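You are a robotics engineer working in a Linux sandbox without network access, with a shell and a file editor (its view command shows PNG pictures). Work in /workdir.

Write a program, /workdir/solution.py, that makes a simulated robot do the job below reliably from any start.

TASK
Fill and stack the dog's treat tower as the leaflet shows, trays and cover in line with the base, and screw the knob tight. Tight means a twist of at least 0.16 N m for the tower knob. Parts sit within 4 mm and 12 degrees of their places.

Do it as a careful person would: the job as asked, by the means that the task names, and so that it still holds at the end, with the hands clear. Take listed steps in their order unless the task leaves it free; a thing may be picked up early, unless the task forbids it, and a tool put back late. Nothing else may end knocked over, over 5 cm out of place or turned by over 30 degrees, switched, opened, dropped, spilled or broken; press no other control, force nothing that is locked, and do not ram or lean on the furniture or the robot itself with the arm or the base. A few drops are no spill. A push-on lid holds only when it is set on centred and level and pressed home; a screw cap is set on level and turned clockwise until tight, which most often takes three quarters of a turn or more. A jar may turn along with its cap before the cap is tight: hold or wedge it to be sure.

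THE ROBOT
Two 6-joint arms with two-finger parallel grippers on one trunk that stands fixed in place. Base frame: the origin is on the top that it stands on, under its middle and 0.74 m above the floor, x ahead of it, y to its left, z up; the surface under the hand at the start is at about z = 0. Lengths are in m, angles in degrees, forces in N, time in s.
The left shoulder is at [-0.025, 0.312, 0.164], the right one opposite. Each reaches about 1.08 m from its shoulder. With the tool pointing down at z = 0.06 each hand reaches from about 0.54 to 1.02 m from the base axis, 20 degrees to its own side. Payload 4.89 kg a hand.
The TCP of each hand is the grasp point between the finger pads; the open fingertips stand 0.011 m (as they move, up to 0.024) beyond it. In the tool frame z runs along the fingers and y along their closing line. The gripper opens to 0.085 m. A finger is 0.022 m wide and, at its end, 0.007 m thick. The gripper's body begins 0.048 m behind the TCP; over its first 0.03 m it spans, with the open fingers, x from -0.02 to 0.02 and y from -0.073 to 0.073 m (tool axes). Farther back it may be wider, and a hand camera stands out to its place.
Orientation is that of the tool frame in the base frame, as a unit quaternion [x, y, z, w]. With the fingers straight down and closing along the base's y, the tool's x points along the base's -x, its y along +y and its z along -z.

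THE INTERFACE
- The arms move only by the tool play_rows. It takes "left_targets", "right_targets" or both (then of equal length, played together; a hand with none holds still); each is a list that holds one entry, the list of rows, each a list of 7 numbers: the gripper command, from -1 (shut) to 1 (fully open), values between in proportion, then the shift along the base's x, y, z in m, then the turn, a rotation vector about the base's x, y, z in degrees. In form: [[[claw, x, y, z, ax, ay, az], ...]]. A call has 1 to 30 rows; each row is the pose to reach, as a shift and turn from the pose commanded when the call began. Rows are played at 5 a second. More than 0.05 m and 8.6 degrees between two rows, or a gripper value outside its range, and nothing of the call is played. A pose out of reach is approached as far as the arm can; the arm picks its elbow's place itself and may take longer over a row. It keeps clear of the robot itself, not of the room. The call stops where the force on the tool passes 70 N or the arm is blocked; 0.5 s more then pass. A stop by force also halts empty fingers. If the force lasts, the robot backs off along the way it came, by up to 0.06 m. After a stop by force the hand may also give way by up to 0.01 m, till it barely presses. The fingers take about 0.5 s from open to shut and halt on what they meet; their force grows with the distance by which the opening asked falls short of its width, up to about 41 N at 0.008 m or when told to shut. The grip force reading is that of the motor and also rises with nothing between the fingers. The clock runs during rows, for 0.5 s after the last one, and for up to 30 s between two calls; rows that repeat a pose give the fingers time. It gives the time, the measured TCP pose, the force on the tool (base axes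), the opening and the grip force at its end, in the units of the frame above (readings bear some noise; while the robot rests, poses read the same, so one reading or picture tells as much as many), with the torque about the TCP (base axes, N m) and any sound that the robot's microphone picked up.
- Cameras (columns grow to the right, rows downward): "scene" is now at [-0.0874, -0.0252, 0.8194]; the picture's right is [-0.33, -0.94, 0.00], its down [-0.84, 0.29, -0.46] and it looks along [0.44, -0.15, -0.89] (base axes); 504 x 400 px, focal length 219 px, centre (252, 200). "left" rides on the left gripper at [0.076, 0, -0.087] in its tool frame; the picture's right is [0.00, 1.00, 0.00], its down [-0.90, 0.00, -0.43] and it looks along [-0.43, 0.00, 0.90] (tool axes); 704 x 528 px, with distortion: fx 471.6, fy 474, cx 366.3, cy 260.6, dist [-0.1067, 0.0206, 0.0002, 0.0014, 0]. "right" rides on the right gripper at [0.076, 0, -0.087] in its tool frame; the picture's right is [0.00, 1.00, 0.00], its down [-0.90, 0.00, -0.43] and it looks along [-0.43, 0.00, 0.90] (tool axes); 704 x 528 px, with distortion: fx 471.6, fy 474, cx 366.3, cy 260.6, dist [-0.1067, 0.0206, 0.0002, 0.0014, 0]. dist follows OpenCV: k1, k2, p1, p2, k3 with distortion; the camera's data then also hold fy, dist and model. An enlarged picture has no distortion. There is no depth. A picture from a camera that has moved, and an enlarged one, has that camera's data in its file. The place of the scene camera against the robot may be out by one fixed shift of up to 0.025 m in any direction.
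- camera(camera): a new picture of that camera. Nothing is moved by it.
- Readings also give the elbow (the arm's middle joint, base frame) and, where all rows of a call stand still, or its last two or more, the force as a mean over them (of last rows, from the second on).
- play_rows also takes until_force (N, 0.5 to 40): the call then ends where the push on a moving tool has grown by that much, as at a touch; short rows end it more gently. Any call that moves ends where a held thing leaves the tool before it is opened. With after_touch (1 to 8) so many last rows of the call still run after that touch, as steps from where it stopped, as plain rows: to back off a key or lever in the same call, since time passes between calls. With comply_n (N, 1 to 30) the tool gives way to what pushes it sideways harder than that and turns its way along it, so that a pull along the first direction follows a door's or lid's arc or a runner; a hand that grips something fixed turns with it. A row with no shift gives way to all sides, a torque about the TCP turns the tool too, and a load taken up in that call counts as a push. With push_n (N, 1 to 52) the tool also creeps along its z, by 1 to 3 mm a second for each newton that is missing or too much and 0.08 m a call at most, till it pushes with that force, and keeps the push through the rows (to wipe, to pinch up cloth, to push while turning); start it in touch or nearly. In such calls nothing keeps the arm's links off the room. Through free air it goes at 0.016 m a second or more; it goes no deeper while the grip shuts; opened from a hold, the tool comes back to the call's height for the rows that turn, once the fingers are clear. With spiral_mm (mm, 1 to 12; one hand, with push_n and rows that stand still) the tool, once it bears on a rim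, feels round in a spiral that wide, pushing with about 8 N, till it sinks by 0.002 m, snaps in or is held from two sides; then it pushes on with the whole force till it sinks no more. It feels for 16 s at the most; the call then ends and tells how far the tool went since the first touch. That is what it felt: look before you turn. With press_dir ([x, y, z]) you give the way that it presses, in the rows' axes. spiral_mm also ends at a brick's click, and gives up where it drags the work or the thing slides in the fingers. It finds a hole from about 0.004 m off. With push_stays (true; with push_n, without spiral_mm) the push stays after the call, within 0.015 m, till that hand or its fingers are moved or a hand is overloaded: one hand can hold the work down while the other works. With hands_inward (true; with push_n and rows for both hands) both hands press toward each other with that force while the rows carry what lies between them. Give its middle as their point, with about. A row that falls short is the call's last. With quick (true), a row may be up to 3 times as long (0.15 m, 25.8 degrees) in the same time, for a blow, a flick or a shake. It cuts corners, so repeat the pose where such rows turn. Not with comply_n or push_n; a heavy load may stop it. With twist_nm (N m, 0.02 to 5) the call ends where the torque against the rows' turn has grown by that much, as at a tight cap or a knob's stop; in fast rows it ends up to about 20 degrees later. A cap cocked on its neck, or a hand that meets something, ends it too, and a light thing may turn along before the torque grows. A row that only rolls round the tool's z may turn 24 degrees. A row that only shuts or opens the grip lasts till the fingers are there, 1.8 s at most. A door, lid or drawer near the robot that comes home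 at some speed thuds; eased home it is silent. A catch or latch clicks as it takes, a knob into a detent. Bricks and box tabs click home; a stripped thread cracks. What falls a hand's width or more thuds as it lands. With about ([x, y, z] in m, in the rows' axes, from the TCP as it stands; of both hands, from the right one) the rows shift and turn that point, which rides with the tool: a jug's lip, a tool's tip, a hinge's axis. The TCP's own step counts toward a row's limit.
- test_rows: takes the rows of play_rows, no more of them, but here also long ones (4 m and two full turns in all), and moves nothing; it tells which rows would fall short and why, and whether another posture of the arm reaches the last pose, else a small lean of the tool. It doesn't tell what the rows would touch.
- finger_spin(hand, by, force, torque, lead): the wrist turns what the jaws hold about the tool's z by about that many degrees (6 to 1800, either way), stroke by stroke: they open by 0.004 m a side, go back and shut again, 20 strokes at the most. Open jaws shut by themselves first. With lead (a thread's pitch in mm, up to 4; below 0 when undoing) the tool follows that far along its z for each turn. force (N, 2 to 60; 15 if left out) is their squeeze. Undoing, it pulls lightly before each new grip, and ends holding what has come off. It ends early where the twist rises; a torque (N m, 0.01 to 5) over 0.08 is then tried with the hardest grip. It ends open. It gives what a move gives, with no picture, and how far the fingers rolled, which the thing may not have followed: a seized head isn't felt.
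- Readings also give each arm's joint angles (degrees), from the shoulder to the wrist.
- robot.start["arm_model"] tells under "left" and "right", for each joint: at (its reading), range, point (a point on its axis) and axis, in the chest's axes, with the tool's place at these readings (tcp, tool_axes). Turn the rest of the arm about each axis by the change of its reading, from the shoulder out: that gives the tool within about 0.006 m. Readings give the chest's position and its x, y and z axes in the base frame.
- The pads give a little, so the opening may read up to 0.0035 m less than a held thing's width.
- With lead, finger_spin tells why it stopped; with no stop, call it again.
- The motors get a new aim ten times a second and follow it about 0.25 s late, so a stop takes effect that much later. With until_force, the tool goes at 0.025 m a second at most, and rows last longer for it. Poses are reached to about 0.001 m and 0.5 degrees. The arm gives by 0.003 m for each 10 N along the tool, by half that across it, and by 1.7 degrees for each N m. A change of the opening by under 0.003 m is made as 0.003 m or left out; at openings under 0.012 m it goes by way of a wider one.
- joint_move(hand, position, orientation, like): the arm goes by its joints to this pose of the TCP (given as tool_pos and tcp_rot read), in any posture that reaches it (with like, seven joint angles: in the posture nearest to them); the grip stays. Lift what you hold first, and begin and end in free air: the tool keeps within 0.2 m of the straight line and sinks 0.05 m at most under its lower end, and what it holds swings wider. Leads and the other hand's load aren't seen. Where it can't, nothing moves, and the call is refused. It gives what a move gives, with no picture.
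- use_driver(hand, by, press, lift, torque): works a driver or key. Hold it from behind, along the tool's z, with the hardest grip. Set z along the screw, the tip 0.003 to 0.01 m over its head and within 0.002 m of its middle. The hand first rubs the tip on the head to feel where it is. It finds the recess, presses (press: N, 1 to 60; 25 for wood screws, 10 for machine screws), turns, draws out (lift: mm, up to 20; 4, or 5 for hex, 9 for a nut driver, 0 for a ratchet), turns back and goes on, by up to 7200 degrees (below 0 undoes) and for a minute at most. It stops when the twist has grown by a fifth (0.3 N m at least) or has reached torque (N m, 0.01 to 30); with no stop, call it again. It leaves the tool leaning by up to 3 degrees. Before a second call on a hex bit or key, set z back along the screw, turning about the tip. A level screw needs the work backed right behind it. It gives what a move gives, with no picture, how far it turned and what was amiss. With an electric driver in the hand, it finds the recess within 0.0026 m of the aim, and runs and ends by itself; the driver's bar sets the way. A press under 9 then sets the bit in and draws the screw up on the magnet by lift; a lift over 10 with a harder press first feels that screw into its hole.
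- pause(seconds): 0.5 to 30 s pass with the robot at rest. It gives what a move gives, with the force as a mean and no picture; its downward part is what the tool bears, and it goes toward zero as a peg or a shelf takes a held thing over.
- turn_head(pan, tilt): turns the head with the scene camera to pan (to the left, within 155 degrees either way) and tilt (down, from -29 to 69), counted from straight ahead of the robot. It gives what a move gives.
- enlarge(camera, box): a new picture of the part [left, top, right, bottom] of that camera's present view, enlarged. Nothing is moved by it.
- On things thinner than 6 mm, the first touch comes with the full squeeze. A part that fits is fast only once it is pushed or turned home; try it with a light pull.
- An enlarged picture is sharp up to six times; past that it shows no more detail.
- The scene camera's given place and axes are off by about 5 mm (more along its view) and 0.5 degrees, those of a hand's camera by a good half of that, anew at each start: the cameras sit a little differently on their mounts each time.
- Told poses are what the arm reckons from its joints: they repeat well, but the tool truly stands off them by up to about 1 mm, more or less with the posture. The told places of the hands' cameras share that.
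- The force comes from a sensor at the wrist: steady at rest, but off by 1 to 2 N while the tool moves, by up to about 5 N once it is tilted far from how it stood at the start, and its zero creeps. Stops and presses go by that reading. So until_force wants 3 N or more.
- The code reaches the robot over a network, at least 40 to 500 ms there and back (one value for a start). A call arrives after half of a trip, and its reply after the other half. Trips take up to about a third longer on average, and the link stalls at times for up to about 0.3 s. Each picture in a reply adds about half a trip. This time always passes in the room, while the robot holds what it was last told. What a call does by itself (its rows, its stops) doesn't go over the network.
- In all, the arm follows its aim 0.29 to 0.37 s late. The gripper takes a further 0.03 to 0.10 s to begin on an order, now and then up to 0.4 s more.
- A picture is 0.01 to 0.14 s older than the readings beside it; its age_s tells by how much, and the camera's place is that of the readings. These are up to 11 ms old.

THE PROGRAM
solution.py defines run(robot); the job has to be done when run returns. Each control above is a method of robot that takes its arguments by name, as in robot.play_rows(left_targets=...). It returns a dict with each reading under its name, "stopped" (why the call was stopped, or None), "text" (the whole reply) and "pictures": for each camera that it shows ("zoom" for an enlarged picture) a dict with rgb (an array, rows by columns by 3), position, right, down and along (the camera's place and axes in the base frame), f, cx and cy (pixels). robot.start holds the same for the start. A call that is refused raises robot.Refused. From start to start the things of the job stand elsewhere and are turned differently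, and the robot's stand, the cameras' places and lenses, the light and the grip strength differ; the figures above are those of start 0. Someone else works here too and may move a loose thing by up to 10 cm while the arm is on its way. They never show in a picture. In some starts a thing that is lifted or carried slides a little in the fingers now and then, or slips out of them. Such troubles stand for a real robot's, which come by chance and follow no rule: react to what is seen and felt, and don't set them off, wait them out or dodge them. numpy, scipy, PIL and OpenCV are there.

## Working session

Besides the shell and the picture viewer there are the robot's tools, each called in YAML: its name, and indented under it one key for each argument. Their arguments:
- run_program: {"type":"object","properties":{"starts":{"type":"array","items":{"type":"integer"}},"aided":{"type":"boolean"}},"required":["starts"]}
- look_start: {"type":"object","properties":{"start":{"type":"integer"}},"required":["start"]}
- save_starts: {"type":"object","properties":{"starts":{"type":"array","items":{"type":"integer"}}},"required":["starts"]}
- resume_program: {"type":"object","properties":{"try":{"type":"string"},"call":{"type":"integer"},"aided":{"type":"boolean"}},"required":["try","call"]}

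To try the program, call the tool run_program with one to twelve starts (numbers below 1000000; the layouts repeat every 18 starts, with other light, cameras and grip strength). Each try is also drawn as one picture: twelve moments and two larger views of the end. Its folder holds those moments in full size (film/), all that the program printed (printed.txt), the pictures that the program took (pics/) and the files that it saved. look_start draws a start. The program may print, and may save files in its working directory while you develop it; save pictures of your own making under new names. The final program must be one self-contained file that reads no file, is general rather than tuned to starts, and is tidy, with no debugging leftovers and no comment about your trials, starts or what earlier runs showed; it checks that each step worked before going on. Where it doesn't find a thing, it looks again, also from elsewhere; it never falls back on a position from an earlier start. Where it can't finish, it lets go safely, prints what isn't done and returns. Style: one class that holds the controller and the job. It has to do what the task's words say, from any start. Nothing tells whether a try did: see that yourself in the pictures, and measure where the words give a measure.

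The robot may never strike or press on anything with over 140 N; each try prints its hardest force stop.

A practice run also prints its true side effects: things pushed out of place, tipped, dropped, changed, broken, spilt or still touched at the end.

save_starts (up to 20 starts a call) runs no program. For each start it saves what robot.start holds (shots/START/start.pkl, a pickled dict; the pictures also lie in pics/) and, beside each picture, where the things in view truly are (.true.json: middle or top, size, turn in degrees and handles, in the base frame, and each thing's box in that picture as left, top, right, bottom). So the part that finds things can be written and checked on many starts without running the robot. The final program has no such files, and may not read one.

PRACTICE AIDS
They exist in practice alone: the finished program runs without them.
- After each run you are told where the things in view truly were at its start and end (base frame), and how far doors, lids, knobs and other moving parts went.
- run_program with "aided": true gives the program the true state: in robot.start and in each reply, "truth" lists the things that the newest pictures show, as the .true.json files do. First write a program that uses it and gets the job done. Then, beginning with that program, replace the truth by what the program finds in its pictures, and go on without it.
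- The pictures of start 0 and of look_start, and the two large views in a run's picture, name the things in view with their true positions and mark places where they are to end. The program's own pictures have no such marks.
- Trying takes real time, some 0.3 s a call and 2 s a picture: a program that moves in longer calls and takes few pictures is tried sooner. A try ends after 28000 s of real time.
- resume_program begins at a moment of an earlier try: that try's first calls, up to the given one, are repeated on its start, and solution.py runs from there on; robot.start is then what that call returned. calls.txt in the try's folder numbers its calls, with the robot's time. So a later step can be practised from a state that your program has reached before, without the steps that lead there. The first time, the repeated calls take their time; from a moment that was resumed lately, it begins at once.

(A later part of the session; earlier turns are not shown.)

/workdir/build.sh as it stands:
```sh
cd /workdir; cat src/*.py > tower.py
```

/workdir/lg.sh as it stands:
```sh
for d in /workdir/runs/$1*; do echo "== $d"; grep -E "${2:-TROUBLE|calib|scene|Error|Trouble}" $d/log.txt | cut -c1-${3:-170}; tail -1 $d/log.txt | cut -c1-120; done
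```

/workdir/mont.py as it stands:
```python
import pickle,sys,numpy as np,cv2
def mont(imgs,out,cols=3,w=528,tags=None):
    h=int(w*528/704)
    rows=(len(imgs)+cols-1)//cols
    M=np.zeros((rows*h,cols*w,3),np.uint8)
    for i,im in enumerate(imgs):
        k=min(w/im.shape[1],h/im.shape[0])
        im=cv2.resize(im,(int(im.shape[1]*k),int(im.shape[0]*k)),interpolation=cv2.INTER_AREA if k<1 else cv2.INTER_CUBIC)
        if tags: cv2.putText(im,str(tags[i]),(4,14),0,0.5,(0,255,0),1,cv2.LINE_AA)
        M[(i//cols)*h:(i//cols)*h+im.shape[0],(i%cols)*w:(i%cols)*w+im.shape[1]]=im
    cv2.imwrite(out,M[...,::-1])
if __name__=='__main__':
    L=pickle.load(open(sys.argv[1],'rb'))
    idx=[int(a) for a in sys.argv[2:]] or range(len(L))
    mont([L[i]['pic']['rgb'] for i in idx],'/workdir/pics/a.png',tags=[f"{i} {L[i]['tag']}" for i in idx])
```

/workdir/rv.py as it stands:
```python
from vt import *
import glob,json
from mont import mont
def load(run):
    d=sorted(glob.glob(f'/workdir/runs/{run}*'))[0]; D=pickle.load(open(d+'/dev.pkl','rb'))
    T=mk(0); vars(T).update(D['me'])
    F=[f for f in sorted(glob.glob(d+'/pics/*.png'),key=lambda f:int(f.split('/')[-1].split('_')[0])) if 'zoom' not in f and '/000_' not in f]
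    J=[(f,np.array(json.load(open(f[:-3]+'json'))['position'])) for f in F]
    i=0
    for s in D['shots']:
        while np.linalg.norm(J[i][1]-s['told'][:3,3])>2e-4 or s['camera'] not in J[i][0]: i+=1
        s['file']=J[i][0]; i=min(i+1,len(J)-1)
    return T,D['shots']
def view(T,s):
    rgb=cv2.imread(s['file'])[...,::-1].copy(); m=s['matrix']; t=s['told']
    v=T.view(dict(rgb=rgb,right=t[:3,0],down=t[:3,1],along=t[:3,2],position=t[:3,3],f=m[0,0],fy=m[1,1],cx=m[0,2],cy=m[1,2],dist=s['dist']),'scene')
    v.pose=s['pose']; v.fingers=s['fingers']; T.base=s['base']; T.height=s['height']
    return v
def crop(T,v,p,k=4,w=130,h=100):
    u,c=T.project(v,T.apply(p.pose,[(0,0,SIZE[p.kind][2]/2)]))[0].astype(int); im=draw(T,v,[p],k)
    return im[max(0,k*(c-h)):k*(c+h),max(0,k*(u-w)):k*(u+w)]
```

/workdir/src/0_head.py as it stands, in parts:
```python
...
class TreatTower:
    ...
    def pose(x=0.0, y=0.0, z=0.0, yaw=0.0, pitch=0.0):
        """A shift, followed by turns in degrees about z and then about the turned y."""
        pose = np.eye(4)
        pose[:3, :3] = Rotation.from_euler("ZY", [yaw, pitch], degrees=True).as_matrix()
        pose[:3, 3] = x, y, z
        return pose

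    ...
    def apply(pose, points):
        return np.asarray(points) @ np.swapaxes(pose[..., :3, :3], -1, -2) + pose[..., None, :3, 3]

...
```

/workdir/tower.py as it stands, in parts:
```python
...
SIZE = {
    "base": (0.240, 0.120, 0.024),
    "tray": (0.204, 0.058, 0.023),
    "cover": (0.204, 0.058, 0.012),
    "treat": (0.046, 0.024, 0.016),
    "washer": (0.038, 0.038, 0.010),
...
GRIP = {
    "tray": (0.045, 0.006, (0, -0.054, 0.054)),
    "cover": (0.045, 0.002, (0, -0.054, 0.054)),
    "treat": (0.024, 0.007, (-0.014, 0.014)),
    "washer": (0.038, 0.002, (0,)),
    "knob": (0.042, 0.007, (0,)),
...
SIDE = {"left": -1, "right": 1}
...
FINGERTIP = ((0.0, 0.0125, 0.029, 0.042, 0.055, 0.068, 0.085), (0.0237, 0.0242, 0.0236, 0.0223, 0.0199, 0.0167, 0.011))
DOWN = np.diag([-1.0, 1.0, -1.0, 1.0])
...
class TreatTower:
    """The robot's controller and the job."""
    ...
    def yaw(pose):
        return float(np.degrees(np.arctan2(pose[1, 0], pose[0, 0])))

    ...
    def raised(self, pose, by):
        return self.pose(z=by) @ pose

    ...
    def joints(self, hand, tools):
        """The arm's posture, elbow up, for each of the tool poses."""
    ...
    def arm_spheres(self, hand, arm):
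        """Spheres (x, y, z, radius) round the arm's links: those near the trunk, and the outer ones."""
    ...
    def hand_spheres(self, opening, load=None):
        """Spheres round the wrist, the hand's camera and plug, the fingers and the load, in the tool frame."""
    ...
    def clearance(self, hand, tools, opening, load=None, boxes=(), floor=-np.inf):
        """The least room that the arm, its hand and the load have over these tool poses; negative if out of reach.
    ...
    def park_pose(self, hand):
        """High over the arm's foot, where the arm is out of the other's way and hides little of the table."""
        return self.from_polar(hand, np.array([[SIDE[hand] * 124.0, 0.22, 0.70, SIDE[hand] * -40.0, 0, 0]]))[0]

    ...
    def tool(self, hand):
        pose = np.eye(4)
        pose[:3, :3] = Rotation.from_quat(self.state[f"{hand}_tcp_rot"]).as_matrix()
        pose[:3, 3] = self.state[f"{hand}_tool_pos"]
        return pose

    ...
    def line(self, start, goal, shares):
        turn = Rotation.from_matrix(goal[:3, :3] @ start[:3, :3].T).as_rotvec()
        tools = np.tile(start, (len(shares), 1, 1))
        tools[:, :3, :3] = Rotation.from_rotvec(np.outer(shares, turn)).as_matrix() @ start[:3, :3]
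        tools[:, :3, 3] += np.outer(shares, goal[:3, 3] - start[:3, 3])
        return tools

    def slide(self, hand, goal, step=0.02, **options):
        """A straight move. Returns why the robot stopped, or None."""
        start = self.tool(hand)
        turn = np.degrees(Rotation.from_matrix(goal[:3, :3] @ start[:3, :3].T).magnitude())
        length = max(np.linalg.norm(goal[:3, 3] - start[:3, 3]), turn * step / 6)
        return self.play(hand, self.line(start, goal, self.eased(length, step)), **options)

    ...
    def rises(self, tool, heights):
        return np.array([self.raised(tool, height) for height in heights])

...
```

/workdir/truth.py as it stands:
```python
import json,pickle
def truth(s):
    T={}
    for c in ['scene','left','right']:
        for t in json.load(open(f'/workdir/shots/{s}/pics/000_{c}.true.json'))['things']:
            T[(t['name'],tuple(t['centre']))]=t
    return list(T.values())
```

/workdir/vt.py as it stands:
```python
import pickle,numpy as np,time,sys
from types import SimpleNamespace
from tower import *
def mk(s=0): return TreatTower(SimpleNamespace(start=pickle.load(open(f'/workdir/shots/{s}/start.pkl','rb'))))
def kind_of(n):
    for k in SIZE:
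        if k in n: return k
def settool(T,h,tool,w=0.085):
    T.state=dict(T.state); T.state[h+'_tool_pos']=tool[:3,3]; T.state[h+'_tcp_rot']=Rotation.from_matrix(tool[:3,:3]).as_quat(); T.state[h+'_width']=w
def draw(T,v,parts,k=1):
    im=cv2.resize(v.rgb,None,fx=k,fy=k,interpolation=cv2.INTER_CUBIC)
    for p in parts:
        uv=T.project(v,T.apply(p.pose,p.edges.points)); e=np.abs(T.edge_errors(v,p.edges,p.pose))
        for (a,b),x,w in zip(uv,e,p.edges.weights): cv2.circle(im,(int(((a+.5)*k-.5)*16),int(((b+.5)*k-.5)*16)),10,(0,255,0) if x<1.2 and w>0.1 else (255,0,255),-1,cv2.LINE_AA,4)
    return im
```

View /workdir/pics/a.png

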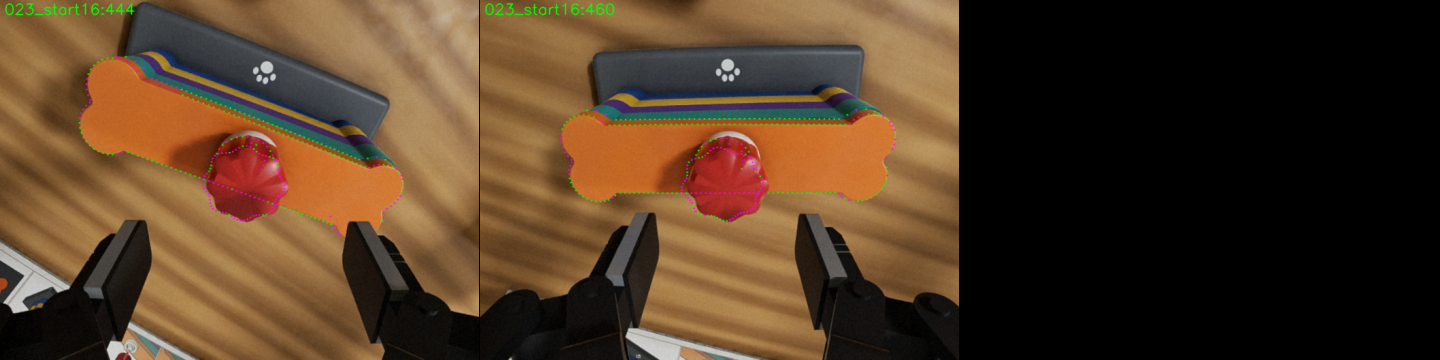

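```bash
cd /workdir && chmod +x build.sh lg.sh; ./build.sh; cat > q.py <<'E'
from rv import *
np.set_printoptions(precision=1,suppress=True,linewidth=200)
T,S=load('023_start16')
for s in S[-22:]:
    if s['truth'] and s['base'] is not None:
        print(s['n'],s['camera'],s['base'][:2,3]*1e3,round(T.yaw(s['base']),1),[(t['name'][-9:],np.array(t['centre'])*1e3,t['yaw'],t['tilt']) for t in s['truth'] if any(k in t['name'] for k in('base','knob','cover'))])
E
python q.py; cat by.py; python by.py 023 | cut -c1-250
```

```text
365 right [209.3  35.3] -70.8 [('ower base', array([209.,  36.,  77.]), -70.0, 0), ('wer cover', array([209.,  36., 122.]), 109.0, 0), ('ower knob', array([ 421., -149.,   14.]), -58.0, 0)]
367 right [209.3  35.3] -70.8 [('ower base', array([209.,  36.,  77.]), -70.0, 0), ('wer cover', array([209.,  36., 122.]), 109.0, 0), ('ower knob', array([ 421., -149.,   14.]), -58.0, 0)]
369 right [209.3  35.3] -70.8 [('ower base', array([209.,  36.,  77.]), -70.0, 0), ('wer cover', array([209.,  36., 122.]), 109.0, 0), ('ower knob', array([ 421., -149.,   14.]), -58.0, 0)]
371 right [209.3  35.3] -70.8 [('ower base', array([209.,  36.,  77.]), -70.0, 0), ('wer cover', array([209.,  36., 122.]), 109.0, 0), ('ower knob', array([ 421., -149.,   14.]), -58.0, 0)]
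374 right [209.3  35.3] -70.8 [('ower base', array([209.,  36.,  77.]), -70.0, 0), ('wer cover', array([209.,  36., 122.]), 109.0, 0), ('ower knob', array([ 421., -149.,   14.]), -58.0, 0)]
376 right [209.3  35.3] -70.8 [('ower base', array([209.,  36.,  77.]), -70.0, 0), ('wer cover', array([209.,  36., 122.]), 109.0, 0), ('ower knob', array([ 421., -149.,   14.]), -58.0, 0)]
379 right [209.1  35.6] -70.3 [('ower base', array([209.,  36.,  77.]), -70.0, 0), ('wer cover', array([209.,  36., 122.]), 109.0, 0), ('ower knob', array([ 421., -149.,   14.]), -58.0, 0)]
384 right [209.1  35.6] -70.3 [('ower base', array([209.,  36.,  77.]), -70.0, 0), ('wer cover', array([209.,  36., 122.]), 109.0, 0), ('ower knob', array([ 421., -149.,   14.]), -58.0, 0)]
386 right [209.1  35.6] -70.3 [('ower base', array([209.,  36.,  77.]), -70.0, 0), ('wer cover', array([209.,  36., 122.]), 109.0, 0), ('ower knob', array([ 421., -149.,   14.]), -58.0, 0)]
388 right [209.1  35.6] -70.3 [('ower base', array([209.,  36.,  77.]), -70.0, 0), ('wer cover', array([209.,  36., 122.]), 109.0, 0), ('ower knob', array([ 421., -149.,   14.]), -58.0, 0)]
390 right [209.1  35.6] -70.3 [('ower base', array([209.,  36.,  77.]), -70.0, 0), ('wer cover', array([209.,  36., 122.]), 109.0, 0), ('ower knob', array([ 421., -149.,   14.]), -58.0, 0)]
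393 right [209.1  35.6] -70.3 [('ower base', array([209.,  36.,  77.]), -70.0, 0), ('wer cover', array([209.,  36., 122.]), 109.0, 0), ('ower knob', array([ 421., -149.,   58.]), -58.0, 0)]
395 right [209.1  35.6] -70.3 [('ower base', array([209.,  36.,  77.]), -70.0, 0), ('wer cover', array([209.,  36., 122.]), 109.0, 0), ('ower knob', array([210.,  35., 192.]), -71.0, 0)]
398 right [209.3  35.7] -70.3 [('ower base', array([209.,  36.,  77.]), -70.0, 0), ('wer cover', array([209.,  36., 122.]), 109.0, 0), ('ower knob', array([211.,  36., 174.]), -71.0, 1)]
403 right [209.3  35.7] -70.3 [('ower base', array([209.,  35.,  77.]), -70.0, 0), ('wer cover', array([209.,  35., 122.]), 109.0, 0), ('ower knob', array([209.,  35., 161.]), 110.0, 0)]
409 right [209.3  35.7] -70.3 [('ower base', array([209.,  35.,  77.]), -70.0, 0), ('wer cover', array([209.,  34., 122.]), 109.0, 0), ('ower knob', array([209.,  35., 157.]), -70.0, 0)]
415 right [209.3  35.7] -70.3 [('ower base', array([208.,  35.,  77.]), -70.0, 0), ('wer cover', array([208.,  34., 122.]), 109.0, 0), ('ower knob', array([208.,  35., 153.]), -50.0, 0)]
416 right [209.3  35.7] -70.3 [('ower base', array([208.,  35.,  77.]), -70.0, 0), ('wer cover', array([208.,  34., 122.]), 109.0, 0), ('ower knob', array([208.,  35., 153.]), -50.0, 0)]
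421 scene [209.3  35.7] -70.3 [('ower base', array([208.,  35.,  77.]), -70.0, 0), ('wer cover', array([208.,  34., 122.]), 109.0, 0), ('ower knob', array([208.,  35., 153.]), -50.0, 0)]
438 right [208.6  31.6] -72.9 [('ower base', array([208.,  35.,  77.]), -70.0, 0), ('wer cover', array([208.,  34., 122.]), 109.0, 0), ('ower knob', array([208.,  35., 153.]), -50.0, 0)]
444 right [208.6  31.6] -72.9 [('ower base', array([208.,  35.,  77.]), -70.0, 0), ('wer cover', array([208.,  34., 122.]), 109.0, 0), ('ower knob', array([208.,  35., 153.]), -51.0, 0)]
460 right [208.6  31.6] -72.9 [('ower base', array([208.,  34.,  77.]), -70.0, 0), ('wer cover', array([208.,  34., 122.]), 109.0, 0), ('ower knob', array([208.,  34., 153.]), -70.0, 0)]
import sys,glob,pickle
for d in sorted(sum([glob.glob(f'runs/{r}*') for r in sys.argv[1:]],[])):
    D=pickle.load(open(d+'/dev.pkl','rb')); last=None; out=[]
    for s in D['shots']:
        for t in s['truth'] or []:
            if 'base' in t['name']:
                k=(t['centre'][0],t['centre'][1],t['yaw'])
                if last is None or abs(k[0]-last[0])>0.0015 or abs(k[1]-last[1])>0.0015 or abs(k[2]-last[2])>1.5: out.append((s['n'],k)); last=k
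    print(d[5:],out,[ (t['yaw'],t['centre'][2]) for t in D['shots'][-1]['truth'] if 'knob' in t['name'] or 'base' in t['name']])
023_start1 [(7, (0.261, -0.03, -85.0))] [(-85.0, 0.077), (-175.0, 0.153)]
023_start13 [(7, (0.316, -0.051, -97.0)), (555, (0.315, -0.049, -97.0))] [(-98.0, 0.077), (41.0, 0.153)]
023_start14 [(8, (0.267, -0.051, -1.0))] [(-1.0, 0.077), (134.0, 0.153)]
023_start15 [(7, (0.199, 0.011, 177.0))] [(177.0, 0.077), (-53.0, 0.153)]
023_start16 [(8, (0.209, 0.036, -70.0)), (460, (0.208, 0.034, -70.0))] [(-70.0, 0.077), (-70.0, 0.153)]
023_start17 [(8, (0.282, 0.071, -125.0))] [(-125.0, 0.077), (-80.0, 0.153)]
023_start18 [(7, (0.237, -0.122, 38.0))] [(38.0, 0.077), (-111.0, 0.014)]
023_start2 [(8, (0.322, -0.061, -92.0)), (28, (0.264, -0.012, -92.0))] [(-92.0, 0.077), (33.0, 0.153)]
023_start23 [(7, (0.258, 0.083, -91.0))] [(-92.0, 0.077), (-91.0, 0.153)]
023_start27 [(7, (0.296, 0.036, -82.0))] [(-82.0, 0.077), (176.0, 0.153)]
023_start30 [(8, (0.246, 0.156, -128.0))] [(-128.0, 0.077), (143.0, 0.153)]
023_start4 [(8, (0.34, 0.05, -98.0)), (30, (0.425, 0.008, -93.0))] [(-92.0, 0.077), (62.0, 0.153)]
```

```bash
cd /workdir; grep -n -A42 "SNAP white" runs/023_start27/log.txt | cut -c1-190 | grep -v "  loose"; head -3 runs/023_start27/calls.txt | cut -c1-300; cat vt.py
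```

```text
226:411 794s c144 SNAP white washer
227-411 794s c145 plan white washer ('left', 0.0, -32.0, 0.014, 0.011)
228-414 803s c145 seen [1.8 0.9 0. ] -0.10 | err [ 0.8 -0.4  0. ] -0.1
229-416 805s c145 seen [0.2 0.2 0. ] 0.10 | err [ 0.6 -0.3  0. ] -0.0
230-417 807s c145 lower  [0.2 0.1 0.1] [1.3, 0.6, -0.1]
231-418 807s c145 seen [ 0.7 -0.1  0. ] -0.01 | err [0.3 0.4 0. ] -0.0
232-419 809s c145 grip 38.00 23.70
233-421 810s c145 hold 0.81 3 0.80 [-0.4 -0.1  0.1] [ 0.  -0.6  0. ] | err [ 0.9 -0.6  0.8] 0.0
234-423 813s c146 TROUBLE the left hand didn't get there (out of reach) 38.00 [178.3 196.4  25.3]
235-427 822s c146 lower  [ 1.9 -2.6 54.2] [1.3, 0.4, -0.5]
238-449 870s c176 plan white washer ('left', 0.0, -32.0, 0.01, 0.011)
239-452 879s c176 seen [1.9 1.  0. ] 0.29 | err [0.3 0.1 0. ] 0.2
240-454 881s c176 seen [-0.1  0.   0. ] 0.29 | err [ 0.4 -0.1  0. ] -0.5
241-455 883s c176 lower  [-0.   0.1 -0.7] [1.3, 0.1, -0.3]
242-456 883s c176 seen [0.3 0.2 0. ] -0.03 | err [0.1 0.1 0. ] 0.5
243-457 885s c176 grip 37.60 23.90
244-459 886s c176 hold 0.78 3 4.70 [-0.3 -0.3  1.4] [ 0.   0.2 -0. ] | err [ 0.9 -1.1  0.9] 0.2
245-461 889s c176 TROUBLE the left hand didn't get there (out of reach) 37.60 [179.2 195.1  25.5]
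246-465 898s c176 lower  [ 1.2 -1.6 47.7] [1.4, 0.2, -0.3]
249-487 944s c204 plan white washer ('left', 0.0, -32.0, 0.01, 0.011)
250-490 954s c204 seen [1.7 0.1 0. ] 0.47 | err [ 0.9 -0.6  0. ] 0.4
251-492 956s c205 seen [-0.  -0.3  0. ] -0.21 | err [ 1.1 -0.4  0. ] 0.2
252-493 958s c205 lower  [-0.3  0.3 -0.4] [1.1, 0.9, 0.5]
253-494 958s c205 seen [0.5 0.1 0. ] -0.09 | err [ 0.6 -0.2  0. ] 0.1
254-495 960s c205 grip 37.20 24.00
255-497 962s c205 hold 0.89 3 3.10 [-0.3  0.5  0.8] [-0.  -0.1 -0. ] | err [ 0.5 -1.1  0.8] 0.1
256-499 969s c205 base [ 0.1 -0.5  0. ] 0.45 | err [ 0.4  0.  -0.5] -0.2
257-502 973s c205 hold 0.79 3 2.70 [-0.3 -0.2  0.8] [ 0.   0.8 -0. ] | err [ 0.5 -0.8  0.2] -0.4
258-503 977s c205 lower  [-0.3  0.1  0.3] [1.6, -0.2, -0.7]
259-504 979s c205 lower  [-0.1 -0.3  1.5] [0.2, 1.6, 5.7]
260-507 982s c205 placed washer [0.  0.1 0. ] -0.13 | err [ 0.5 -0.   0. ] -0.3
261-507 982s c205 SNAP red knob
262-507 982s c205 plan red knob ('left', 0.0, 0.0, 0.02, 0.016)
263-510 992s c205 seen [-0.6 -1.3  0. ] 0.22 | err [ 1.2 -0.4  0. ] -0.6
264-512 994s c205 seen [-0.3  0.2  0. ] 0.07 | err [ 1.6 -0.5  0. ] -0.5
265-513 997s c206 lower  [-0.3  0.1 -0.1] [0.3, -0.2, -0.3]
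266-514 997s c206 seen [-0.3 -0.   0. ] 0.53 | err [ 1.8 -0.3  0. ] 0.0
267-515 999s c206 grip 41.60 23.90
268-517 1001s c206 hold 0.69 3 2.90 [-0.4  0.7  0.3] [-0.  -0.  -0.4] | err [ 1.5 -0.7  0.2] -1.0
1 1.1 s turn_head
2 2.8 s play_rows
3 4.9 s play_rows
import pickle,numpy as np,time,sys
from types import SimpleNamespace
from tower import *
def mk(s=0): return TreatTower(SimpleNamespace(start=pickle.load(open(f'/workdir/shots/{s}/start.pkl','rb'))))
def kind_of(n):
    for k in SIZE:
        if k in n: return k
def settool(T,h,tool,w=0.085):
    T.state=dict(T.state); T.state[h+'_tool_pos']=tool[:3,3]; T.state[h+'_tcp_rot']=Rotation.from_matrix(tool[:3,:3]).as_quat(); T.state[h+'_width']=w
def draw(T,v,parts,k=1):
    im=cv2.resize(v.rgb,None,fx=k,fy=k,interpolation=cv2.INTER_CUBIC)
    for p in parts:
        uv=T.project(v,T.apply(p.pose,p.edges.points)); e=np.abs(T.edge_errors(v,p.edges,p.pose))
        for (a,b),x,w in zip(uv,e,p.edges.weights): cv2.circle(im,(int(((a+.5)*k-.5)*16),int(((b+.5)*k-.5)*16)),10,(0,255,0) if x<1.2 and w>0.1 else (255,0,255),-1,cv2.LINE_AA,4)
    return im
```

```bash
cd /workdir && python - <<'E'
from truth import truth
from vt import *
rows=[]
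for s in range(18):
    T=mk(s); f=T.foot
    for t in truth(s):
        k=kind_of(t['name'])
        if k in(None,'leaflet'): continue
        c=np.array(t['centre'][:2]); r=min(np.linalg.norm(c-f[h][:2]) for h in f)
        rows.append((r,s,k,*c))
rows.sort()
print(len(rows),[(round(r[0],3),r[1],r[2]) for r in rows[:30]])
import matplotlib
E
python - <<'E'
import sys; sys.path.insert(0,'/workdir')
import os; os.chdir('/workdir')
from truth import truth
from vt import *
im=np.full((900,1400,3),255,np.uint8)
px=lambda x,y:(int(700-y*900),int(780-x*900))
col={'base':(0,0,0),'tray':(0,0,255),'cover':(255,128,0),'treat':(0,160,0),'washer':(128,128,128),'knob':(255,0,0),'leaflet':(200,0,200)}
for s in range(18):
    T=mk(s)
    for h in T.foot: cv2.circle(im,px(*T.foot[h][:2]),int(.076*900),(0,0,0),1)
    for t in truth(s):
        k=kind_of(t['name'])
        if k is None: continue
        P=T.pose(*t['centre'][:2],0,t['yaw']); L=SIZE[k][0]/2
        a,b=T.apply(P,[(-L,0,0),(L,0,0)]); cv2.line(im,px(*a[:2]),px(*b[:2]),col[k],2 if L>.1 else 4)
cv2.circle(im,px(0,0),40,(0,0,0),1)
cv2.imwrite('pics/a.png',im[...,::-1])
E
```

```text
279 [(np.float64(0.119), 9, 'washer'), (np.float64(0.147), 12, 'tray'), (np.float64(0.159), 16, 'tray'), (np.float64(0.16), 10, 'tray'), (np.float64(0.169), 11, 'treat'), (np.float64(0.171), 7, 'tray'), (np.float64(0.178), 11, 'tray'), (np.float64(0.181), 6, 'treat'), (np.float64(0.183), 14, 'tray'), (np.float64(0.185), 17, 'tray'), (np.float64(0.192), 1, 'tray'), (np.float64(0.192), 1, 'tray'), (np.float64(0.193), 5, 'tray'), (np.float64(0.195), 6, 'tray'), (np.float64(0.196), 9, 'treat'), (np.float64(0.199), 4, 'tray'), (np.float64(0.201), 16, 'tray'), (np.float64(0.204), 16, 'tray'), (np.float64(0.211), 17, 'treat'), (np.float64(0.213), 15, 'tray'),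 (np.float64(0.215), 2, 'tray'), (np.float64(0.221), 6, 'treat'), (np.float64(0.222), 15, 'treat'), (np.float64(0.223), 2, 'tray'), (np.float64(0.223), 15, 'tray'), (np.float64(0.237), 2, 'treat'), (np.float64(0.238), 16, 'tray'), (np.float64(0.239), 13, 'tray'), (np.float64(0.24), 5, 'tray'), (np.float64(0.241), 10, 'knob')]Traceback (most recent call last):
  File "<stdin>", line 13, in <module>
ModuleNotFoundError: No module named 'matplotlib'
```

View /workdir/pics/a.png

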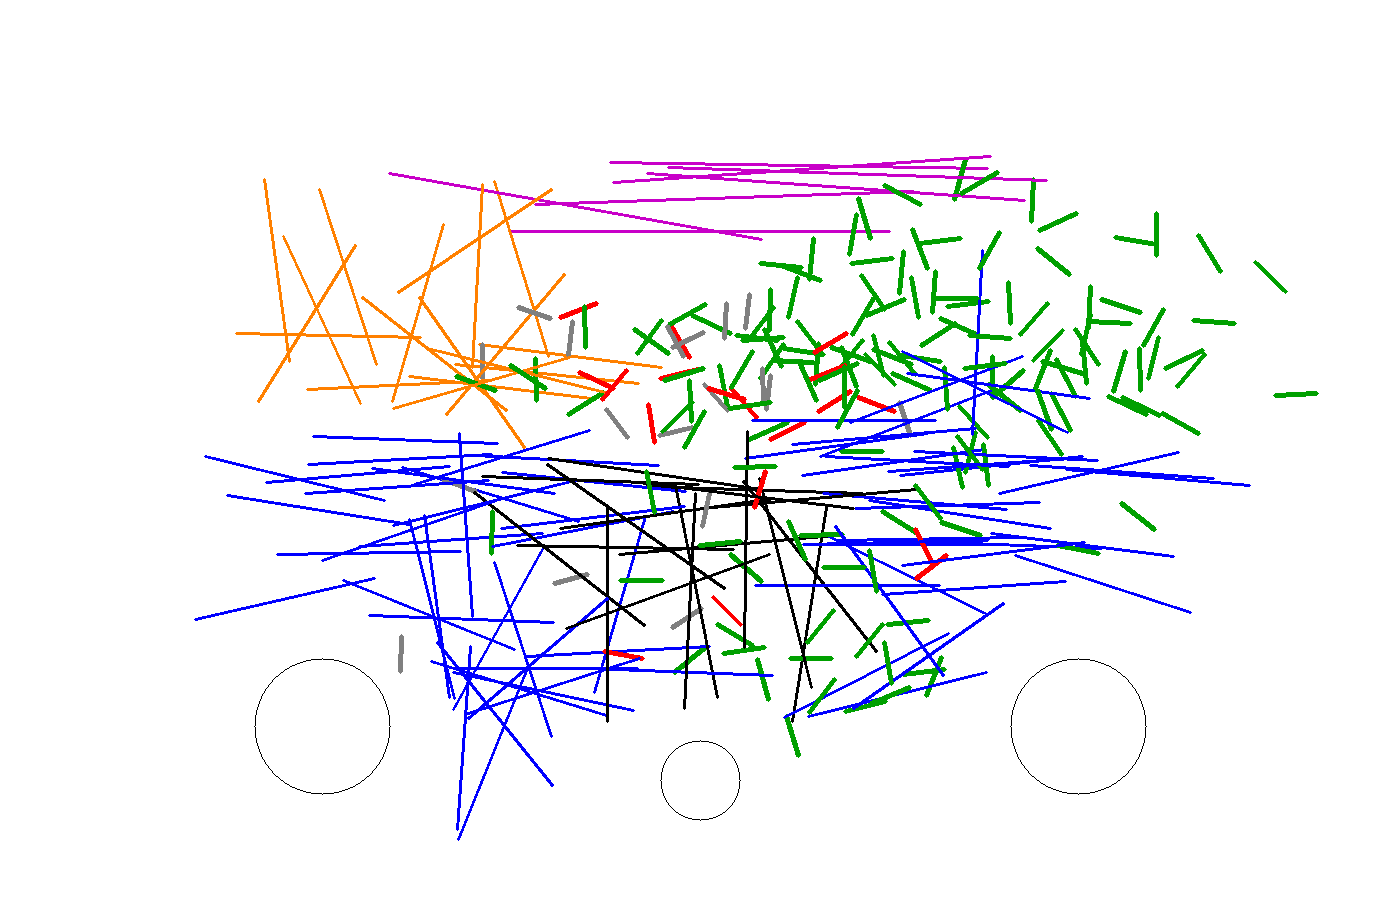

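```bash
cd /workdir && cat > solution.py <<'E'
import sys,pickle; sys.path.insert(0,'/workdir')
from tower import *
np.set_printoptions(precision=1,suppress=True,linewidth=200)
def run(robot):
    T=TreatTower(robot); h='left'; T.opening[h]=0.0
    for k in SIDE: T.rest[k]=T.park_pose(k)
    print(T.tool(h)[:3,3]*1e3,robot.start['left_joint angles'],robot.start['left_elbow'])
    for z in (0.01,0.02,0.045):
        print(z,robot.test_rows(left_targets=[[[-1,0,0,z*k/4,0,0,0] for k in (1,2,3,4)]])['text'])
        T.clearance(h,T.raised(T.tool(h),z)[None],0.038); print(T.gaps*1e3, T.joints(h,T.raised(T.tool(h),z)[None]).roll)
    T.slide(h,T.raised(T.tool(h),0.045),0.012); print(T.state['text'])
E
```

```text
(no output)
```

resume_program:
  try: "023_start27"
  call: 419

```text
start 27: the program ran to its end; ended at 810 s after 4 calls; force stops 0; side effects: tower washer is still touched; picture: runs/024_start27/film.png
truly, at the start (base frame, m): tower base middle [0.296, 0.036, 0.077], turned -82.0 degrees; blue swing tray middle [0.353, -0.215, 0.012], turned 98.0 degrees; beige bone treat middle [0.447, -0.407, 0.008], turned -153.0 degrees; beige bone treat middle [0.135, -0.123, 0.008], turned 91.0 degrees; yellow swing tray middle [0.12, 0.021, 0.012], turned 88.0 degrees; purple swing tray middle [0.262, -0.239, 0.012], turned -90.0 degrees; green bone treat middle [0.44, -0.342, 0.008], turned 131.0 degrees; green bone treat middle [0.445, 0.182, 0.008], turned 1.0 degrees; teal swing tray middle [0.283, 0.26, 0.012], turned 4.0 degrees; brown bone treat middle [0.606, -0.17, 0.008], turned -11.0 degrees; brown bone treat middle [0.515, -0.181, 0.008], turned 150.0 degrees; orange tower cover middle [0.439, 0.334, 0.006], turned -87.0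 degrees; thick washer middle [0.14, 0.332, 0.005], turned -2.0 degrees; tower knob middle [0.429, -0.029, 0.014], turned -107.0 degrees; leaflet middle [0.637, 0.138, 0.133], turned -100.0 degrees
truly, at the end (base frame, m): tower base middle [0.296, 0.036, 0.077], turned -82.0 degrees; blue swing tray middle [0.296, 0.037, 0.036], turned 98.0 degrees; yellow swing tray middle [0.296, 0.036, 0.059], turned 98.0 degrees; purple swing tray middle [0.296, 0.037, 0.082], turned -83.0 degrees; green bone treat middle [0.305, -0.02, 0.082], turned -83.0 degrees; teal swing tray middle [0.296, 0.037, 0.105], turned -82.0 degrees; brown bone treat middle [0.304, -0.019, 0.105], turned -79.0 degrees; brown bone treat middle [0.286, 0.094, 0.105], turned 92.0 degrees; orange tower cover middle [0.297, 0.036, 0.122], turned -83.0 degrees; thick washer middle [0.14, 0.332, 0.02], turned -2.0 degrees; tower knob middle [0.429, -0.029, 0.014], turned -107.0 degrees
[143.8 326.3  27.4] [22.2, -19.7, 0.0, 156.8, 111.1, 109.0, 146.8] [-0.0751, 0.4679, 0.564]
0.01 every row is in reach
[471.4  12.9  74.2   inf   inf   inf 180.7 180.8 174.9 208.2] [-146.7]
0.02 left hand would fall short: row 4 (row 4: the arm would meet the robot's body; short by 0.004 m and 0.0 degrees; no clear posture reaches the last pose from here; it does with the tool turned by [-6.0, 11.0, 8.0] degrees about the base axes)
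[481.2  14.   74.2   inf   inf   inf 180.7 180.8 174.9 216.1] [-146.7]
0.045 left hand would fall short: row 2, 3, 4 (row 2: the arm would meet the robot's body; short by 0.007 m and 0.0 degrees; no clear posture reaches the last pose from here; it does with the tool turned by [9.0, 26.0, 11.0] degrees about the base axes)
[502.8  12.7  74.2   inf   inf   inf 180.7 180.8 174.9 233.4] [-146.7]
time_s: 810.0
left_tool_pos: [0.1437, 0.3264, 0.0426]
left_tcp_rot: [0.833, -0.48, -0.236, -0.139]
left_contact_force: [1.5, 0.4, -1.2]
left_ft_torque: [0.03, 0.23, 0.12]
left_width: 0.038
left_gripper_force: 23.2
left_joint angles: [22.2, -23.3, 0.0, 155.3, 105.9, 109.0, 146.8]
left_elbow: [-0.0981, 0.4769, 0.5541]
left hand out of reach, approached as far as the arm can: row 3 (row 3: the arm would meet the robot's body; short by 0.007 m and 0.0 degrees)
right_tool_pos: [-0.0626, -0.2373, 0.6995]
right_tcp_rot: [-0.668, 0.744, -0.001, -0.001]
right_contact_force: [1.3, 0.6, 0.4]
right_ft_torque: [-0.08, 0.18, -0.01]
right_width: 0.0368
right_gripper_force: 0.1
right_joint angles: [86.2, -10.7, 0.0, 33.9, 22.9, 90.0, 2.5]
right_elbow: [0.048, -0.498, 0.582]
left joints allow a turn about the tool's z of: [0.0, -20.0]
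chest position: [0.0001, -0.0001, 0.164]
chest axes: [[1.0, 0.0, 0.0], [0.0, 1.0, 0.0], [0.0, 0.0, 1.0]]
head pan, tilt: [-0.1, 61.9]
```

```bash
cd /workdir && cat > q.py <<'E'
from vt import *
np.set_printoptions(precision=1,suppress=True,linewidth=200)
T=mk(9); h='left'
P=np.eye(4); P[:3,:3]=Rotation.from_quat([0.833, -0.48, -0.236, -0.139]).as_matrix(); P[:3,3]=[0.1437, 0.3264, 0.0426]
for dz in (-0.015,0,0.015,0.03,0.06):
    Q=T.raised(P,dz); arm=T.joints(h,Q[None]); inner,outer=(a[0] for a in T.arm_spheres(h,arm)); s=T.hand_spheres(0.038); tool=np.c_[T.apply(Q,s[:,:3]),s[:,3]]
    for n,a,b in(('tool-inner',tool,inner),('outer-inner',outer[8:],inner),('tool-outer',tool[3:],outer[:13])):
        G=np.linalg.norm(a[:,None,:3]-b[:,:3],axis=2)-a[:,3,None]-b[:,3]
        o=np.argsort(G.ravel())[:5]; print(dz,n,[(int(i//G.shape[1]),int(i%G.shape[1]),round(G.ravel()[i]*1e3,1)) for i in o])
print(tool[:12]*1e3); print(inner[:12]*1e3)
E
python q.py | sed 's/np.float64//g'; grep -l test_rows *.py runs/011*/* 2>/dev/null; python - <<'E'
import pickle
X=pickle.load(open('/workdir/runs/011_start5/tests.pkl','rb')); print(len(X),X[0].keys(),X[0]['tools'].shape); print([x['text'][:200] for x in X[:6]])
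E
```

```text
-0.015 tool-inner [(18, 1, (26.6)), (18, 0, (27.9)), (13, 1, (36.9)), (19, 1, (37.1)), (19, 0, (37.3))]
-0.015 outer-inner [(8, 13, (34.3)), (8, 12, (38.3)), (4, 6, (42.5)), (5, 6, (44.6)), (8, 9, (45.0))]
-0.015 tool-outer [(0, 12, (74.2)), (6, 12, (84.4)), (1, 12, (85.8)), (5, 12, (94.5)), (0, 11, (113.9))]
0 tool-inner [(18, 1, (27.3)), (18, 0, (31.2)), (8, 7, (36.2)), (19, 1, (36.9)), (13, 1, (37.5))]
0 outer-inner [(8, 13, (44.6)), (8, 12, (50.0)), (0, 16, (50.9)), (4, 6, (51.9)), (3, 6, (53.5))]
0 tool-outer [(0, 12, (74.2)), (6, 12, (84.4)), (1, 12, (85.8)), (5, 12, (94.5)), (0, 11, (112.8))]
0.015 tool-inner [(18, 1, (29.9)), (15, 9, (31.5)), (8, 7, (34.2)), (15, 8, (35.0)), (8, 8, (36.3))]
0.015 outer-inner [(0, 16, (53.7)), (8, 13, (55.5)), (0, 17, (56.8)), (8, 12, (62.1)), (4, 6, (62.2))]
0.015 tool-outer [(0, 12, (74.2)), (6, 12, (84.4)), (1, 12, (85.8)), (5, 12, (94.5)), (0, 11, (111.6))]
0.03 tool-inner [(15, 9, (26.5)), (15, 8, (30.1)), (8, 7, (34.0)), (15, 10, (34.2)), (18, 1, (34.5))]
0.03 outer-inner [(0, 16, (56.9)), (0, 17, (59.2)), (8, 13, (66.9)), (0, 15, (68.1)), (1, 15, (71.5))]
0.03 tool-outer [(0, 12, (74.2)), (6, 12, (84.4)), (1, 12, (85.8)), (5, 12, (94.5)), (0, 11, (110.4))]
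0.06 tool-inner [(15, 9, (22.0)), (16, 8, (24.3)), (15, 8, (25.8)), (16, 9, (28.7)), (15, 10, (30.0))]
0.06 outer-inner [(0, 16, (63.9)), (0, 17, (64.4)), (0, 15, (76.3)), (0, 18, (77.6)), (1, 16, (80.5))]
0.06 tool-outer [(0, 12, (74.2)), (6, 12, (84.4)), (1, 12, (85.8)), (5, 12, (94.5)), (0, 11, (107.7))]
[[213.9 202.6 332.1  42. ]
 [198.3 230.1 281.1  42. ]
 [190.5 243.9 255.6  42. ]
 [182.7 257.6 230.1  42. ]
 [174.9 271.4 204.6  42. ]
 [163.2 292.  166.3  28. ]
 [203.4 222.6 140.1  21. ]
 [195.  236.9 170.4  14. ]
 [148.2 317.6 200.   19. ]
 [152.1 310.8 212.8  19. ]
 [204.3 318.8 162.3  22. ]
 [180.4 328.6 129.4  19. ]]
[[ 60.  420.    0.   76. ]
 [ 60.  420.   20.   76. ]
 [ 60.  420.   60.   64. ]
 [ 60.  420.   91.   64. ]
 [ 60.  420.  122.   64. ]
 [ 60.  420.  153.   64. ]
 [ 60.  420.  184.   64. ]
 [ 41.1 373.7 164.   68. ]
 [ 27.3 339.8 164.   68. ]
 [ 13.4 305.8 164.   68. ]
 [ -0.4 271.9 164.   68. ]
 [  7.9 292.2 164.   56. ]]
solution.py
runs/011_start5/calls.txt
runs/011_start5/solution.py
900 dict_keys(['hand', 'tools', 'p', 'text', 'zone']) (30, 4, 4)
['every row is in reach', 'every row is in reach', 'every row is in reach', 'every row is in reach', 'every row is in reach', 'right hand would fall short: row 29, 30 (row 29: the arm would meet the other arm; short by 0.01 m and 0.0 degrees; no clear posture reaches the last pose from here)']
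```

```bash
cd /workdir && cat > p3.py <<'E'
# coverage of grasp families for parts near the feet (take side only)
from vt import *
import sys
T=mk(0); print(T.foot)
for h in SIDE: T.rest[h]=T.park_pose(h)
rng=np.random.default_rng(1)
def room(kind,P,off,w,lean,turn,hand):
    corner=0.011*np.sin(np.radians(lean)); g=T.pose(x=off-corner,z=max(GRIP[kind][1],0.002+abs(corner)),pitch=lean)@T.pose(z=np.interp(w,*FINGERTIP))@DOWN
    tools=T.rises(P@T.pose(yaw=turn)@g,(0,0.025,0.05))
    return min(T.clearance(hand,tools,w+0.014),T.clearance(hand,tools,w,SimpleNamespace(kind=kind,pose=np.linalg.inv(g)))+0.01)
def fam(kind,P,offs,leans):
    return max(room(kind,P,o,w,l,t,h) for (o,w),l,t,h in product(offs,leans,(0,180),SIDE))
A=[(0,.045),(-.054,.045),(.054,.045)]; B=[(-.085,.058),(.085,.058)]; L=range(-32,33,8)
def show(kind,P,tag):
    if kind=='tray': r=[fam(kind,P,A,L),fam(kind,P,A,(40,48)),fam(kind,P,A,(-40,-48)),fam(kind,P,B,L),fam(kind,P,B,(40,48))]
    else: O=[(-.014,.024),(.014,.024)]; r=[fam(kind,P,O,L),fam(kind,P,O,(40,48)),fam(kind,P,O,(-40,-48))]
    if r[0]<0.012: print(tag,kind,np.round(P[:2,3],3),round(T.yaw(P)),[round(x*1e3) for x in r])
    return r[0]<0.012
show('tray',T.pose(0.196,-0.453,0,-97),'L0')
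for kind in('tray','treat'):
  n=0;bad=0
  while n<60:
    h=rng.choice(list(SIDE)); r=rng.uniform(0.12,0.22); b=np.radians(rng.uniform(-20,100))*SIDE[h]
    P=T.pose(*(T.foot[h][:2]+r*np.array([np.cos(b),np.sin(b)])),0,rng.uniform(0,180))
    pts=T.apply(P,T.outlines[kind].points)[:,:2]
    if np.linalg.norm(pts-T.foot[h][:2],axis=1).min()<0.10: continue
    n+=1; bad+=show(kind,P,'r%.2f'%r)
  print(kind,bad,n)
E
time python p3.py
```

```text
{'left': array([0.06, 0.42, 0.  ]), 'right': array([ 0.06, -0.42,  0.  ])}
L0 tray [ 0.196 -0.453] -97 [0, 7, 7, 11, 21]
r0.17 tray [0.225 0.431] 73 [11, 20, 9, 20, 20]
r0.13 tray [ 0.129 -0.314] 153 [4, 4, 4, 7, 15]
r0.14 tray [0.196 0.386] 57 [7, 19, -13, 14, 19]
r0.13 tray [0.179 0.361] 61 [1, 12, 12, 12, 23]
tray 4 60
r0.13 treat [0.177 0.365] 82 [4, 14, 14]
r0.12 treat [0.183 0.42 ] 135 [11, 17, 17]
r0.16 treat [0.214 0.446] 67 [-1, 20, -16]
r0.15 treat [ 0.212 -0.447] 117 [-3, 26, -18]
r0.12 treat [ 0.183 -0.437] 94 [-28, -44, -25]
r0.16 treat [0.216 0.436] 94 [11, 15, 15]
treat 6 60
real	0m22.325s
user	0m22.393s
sys	0m0.044s
```

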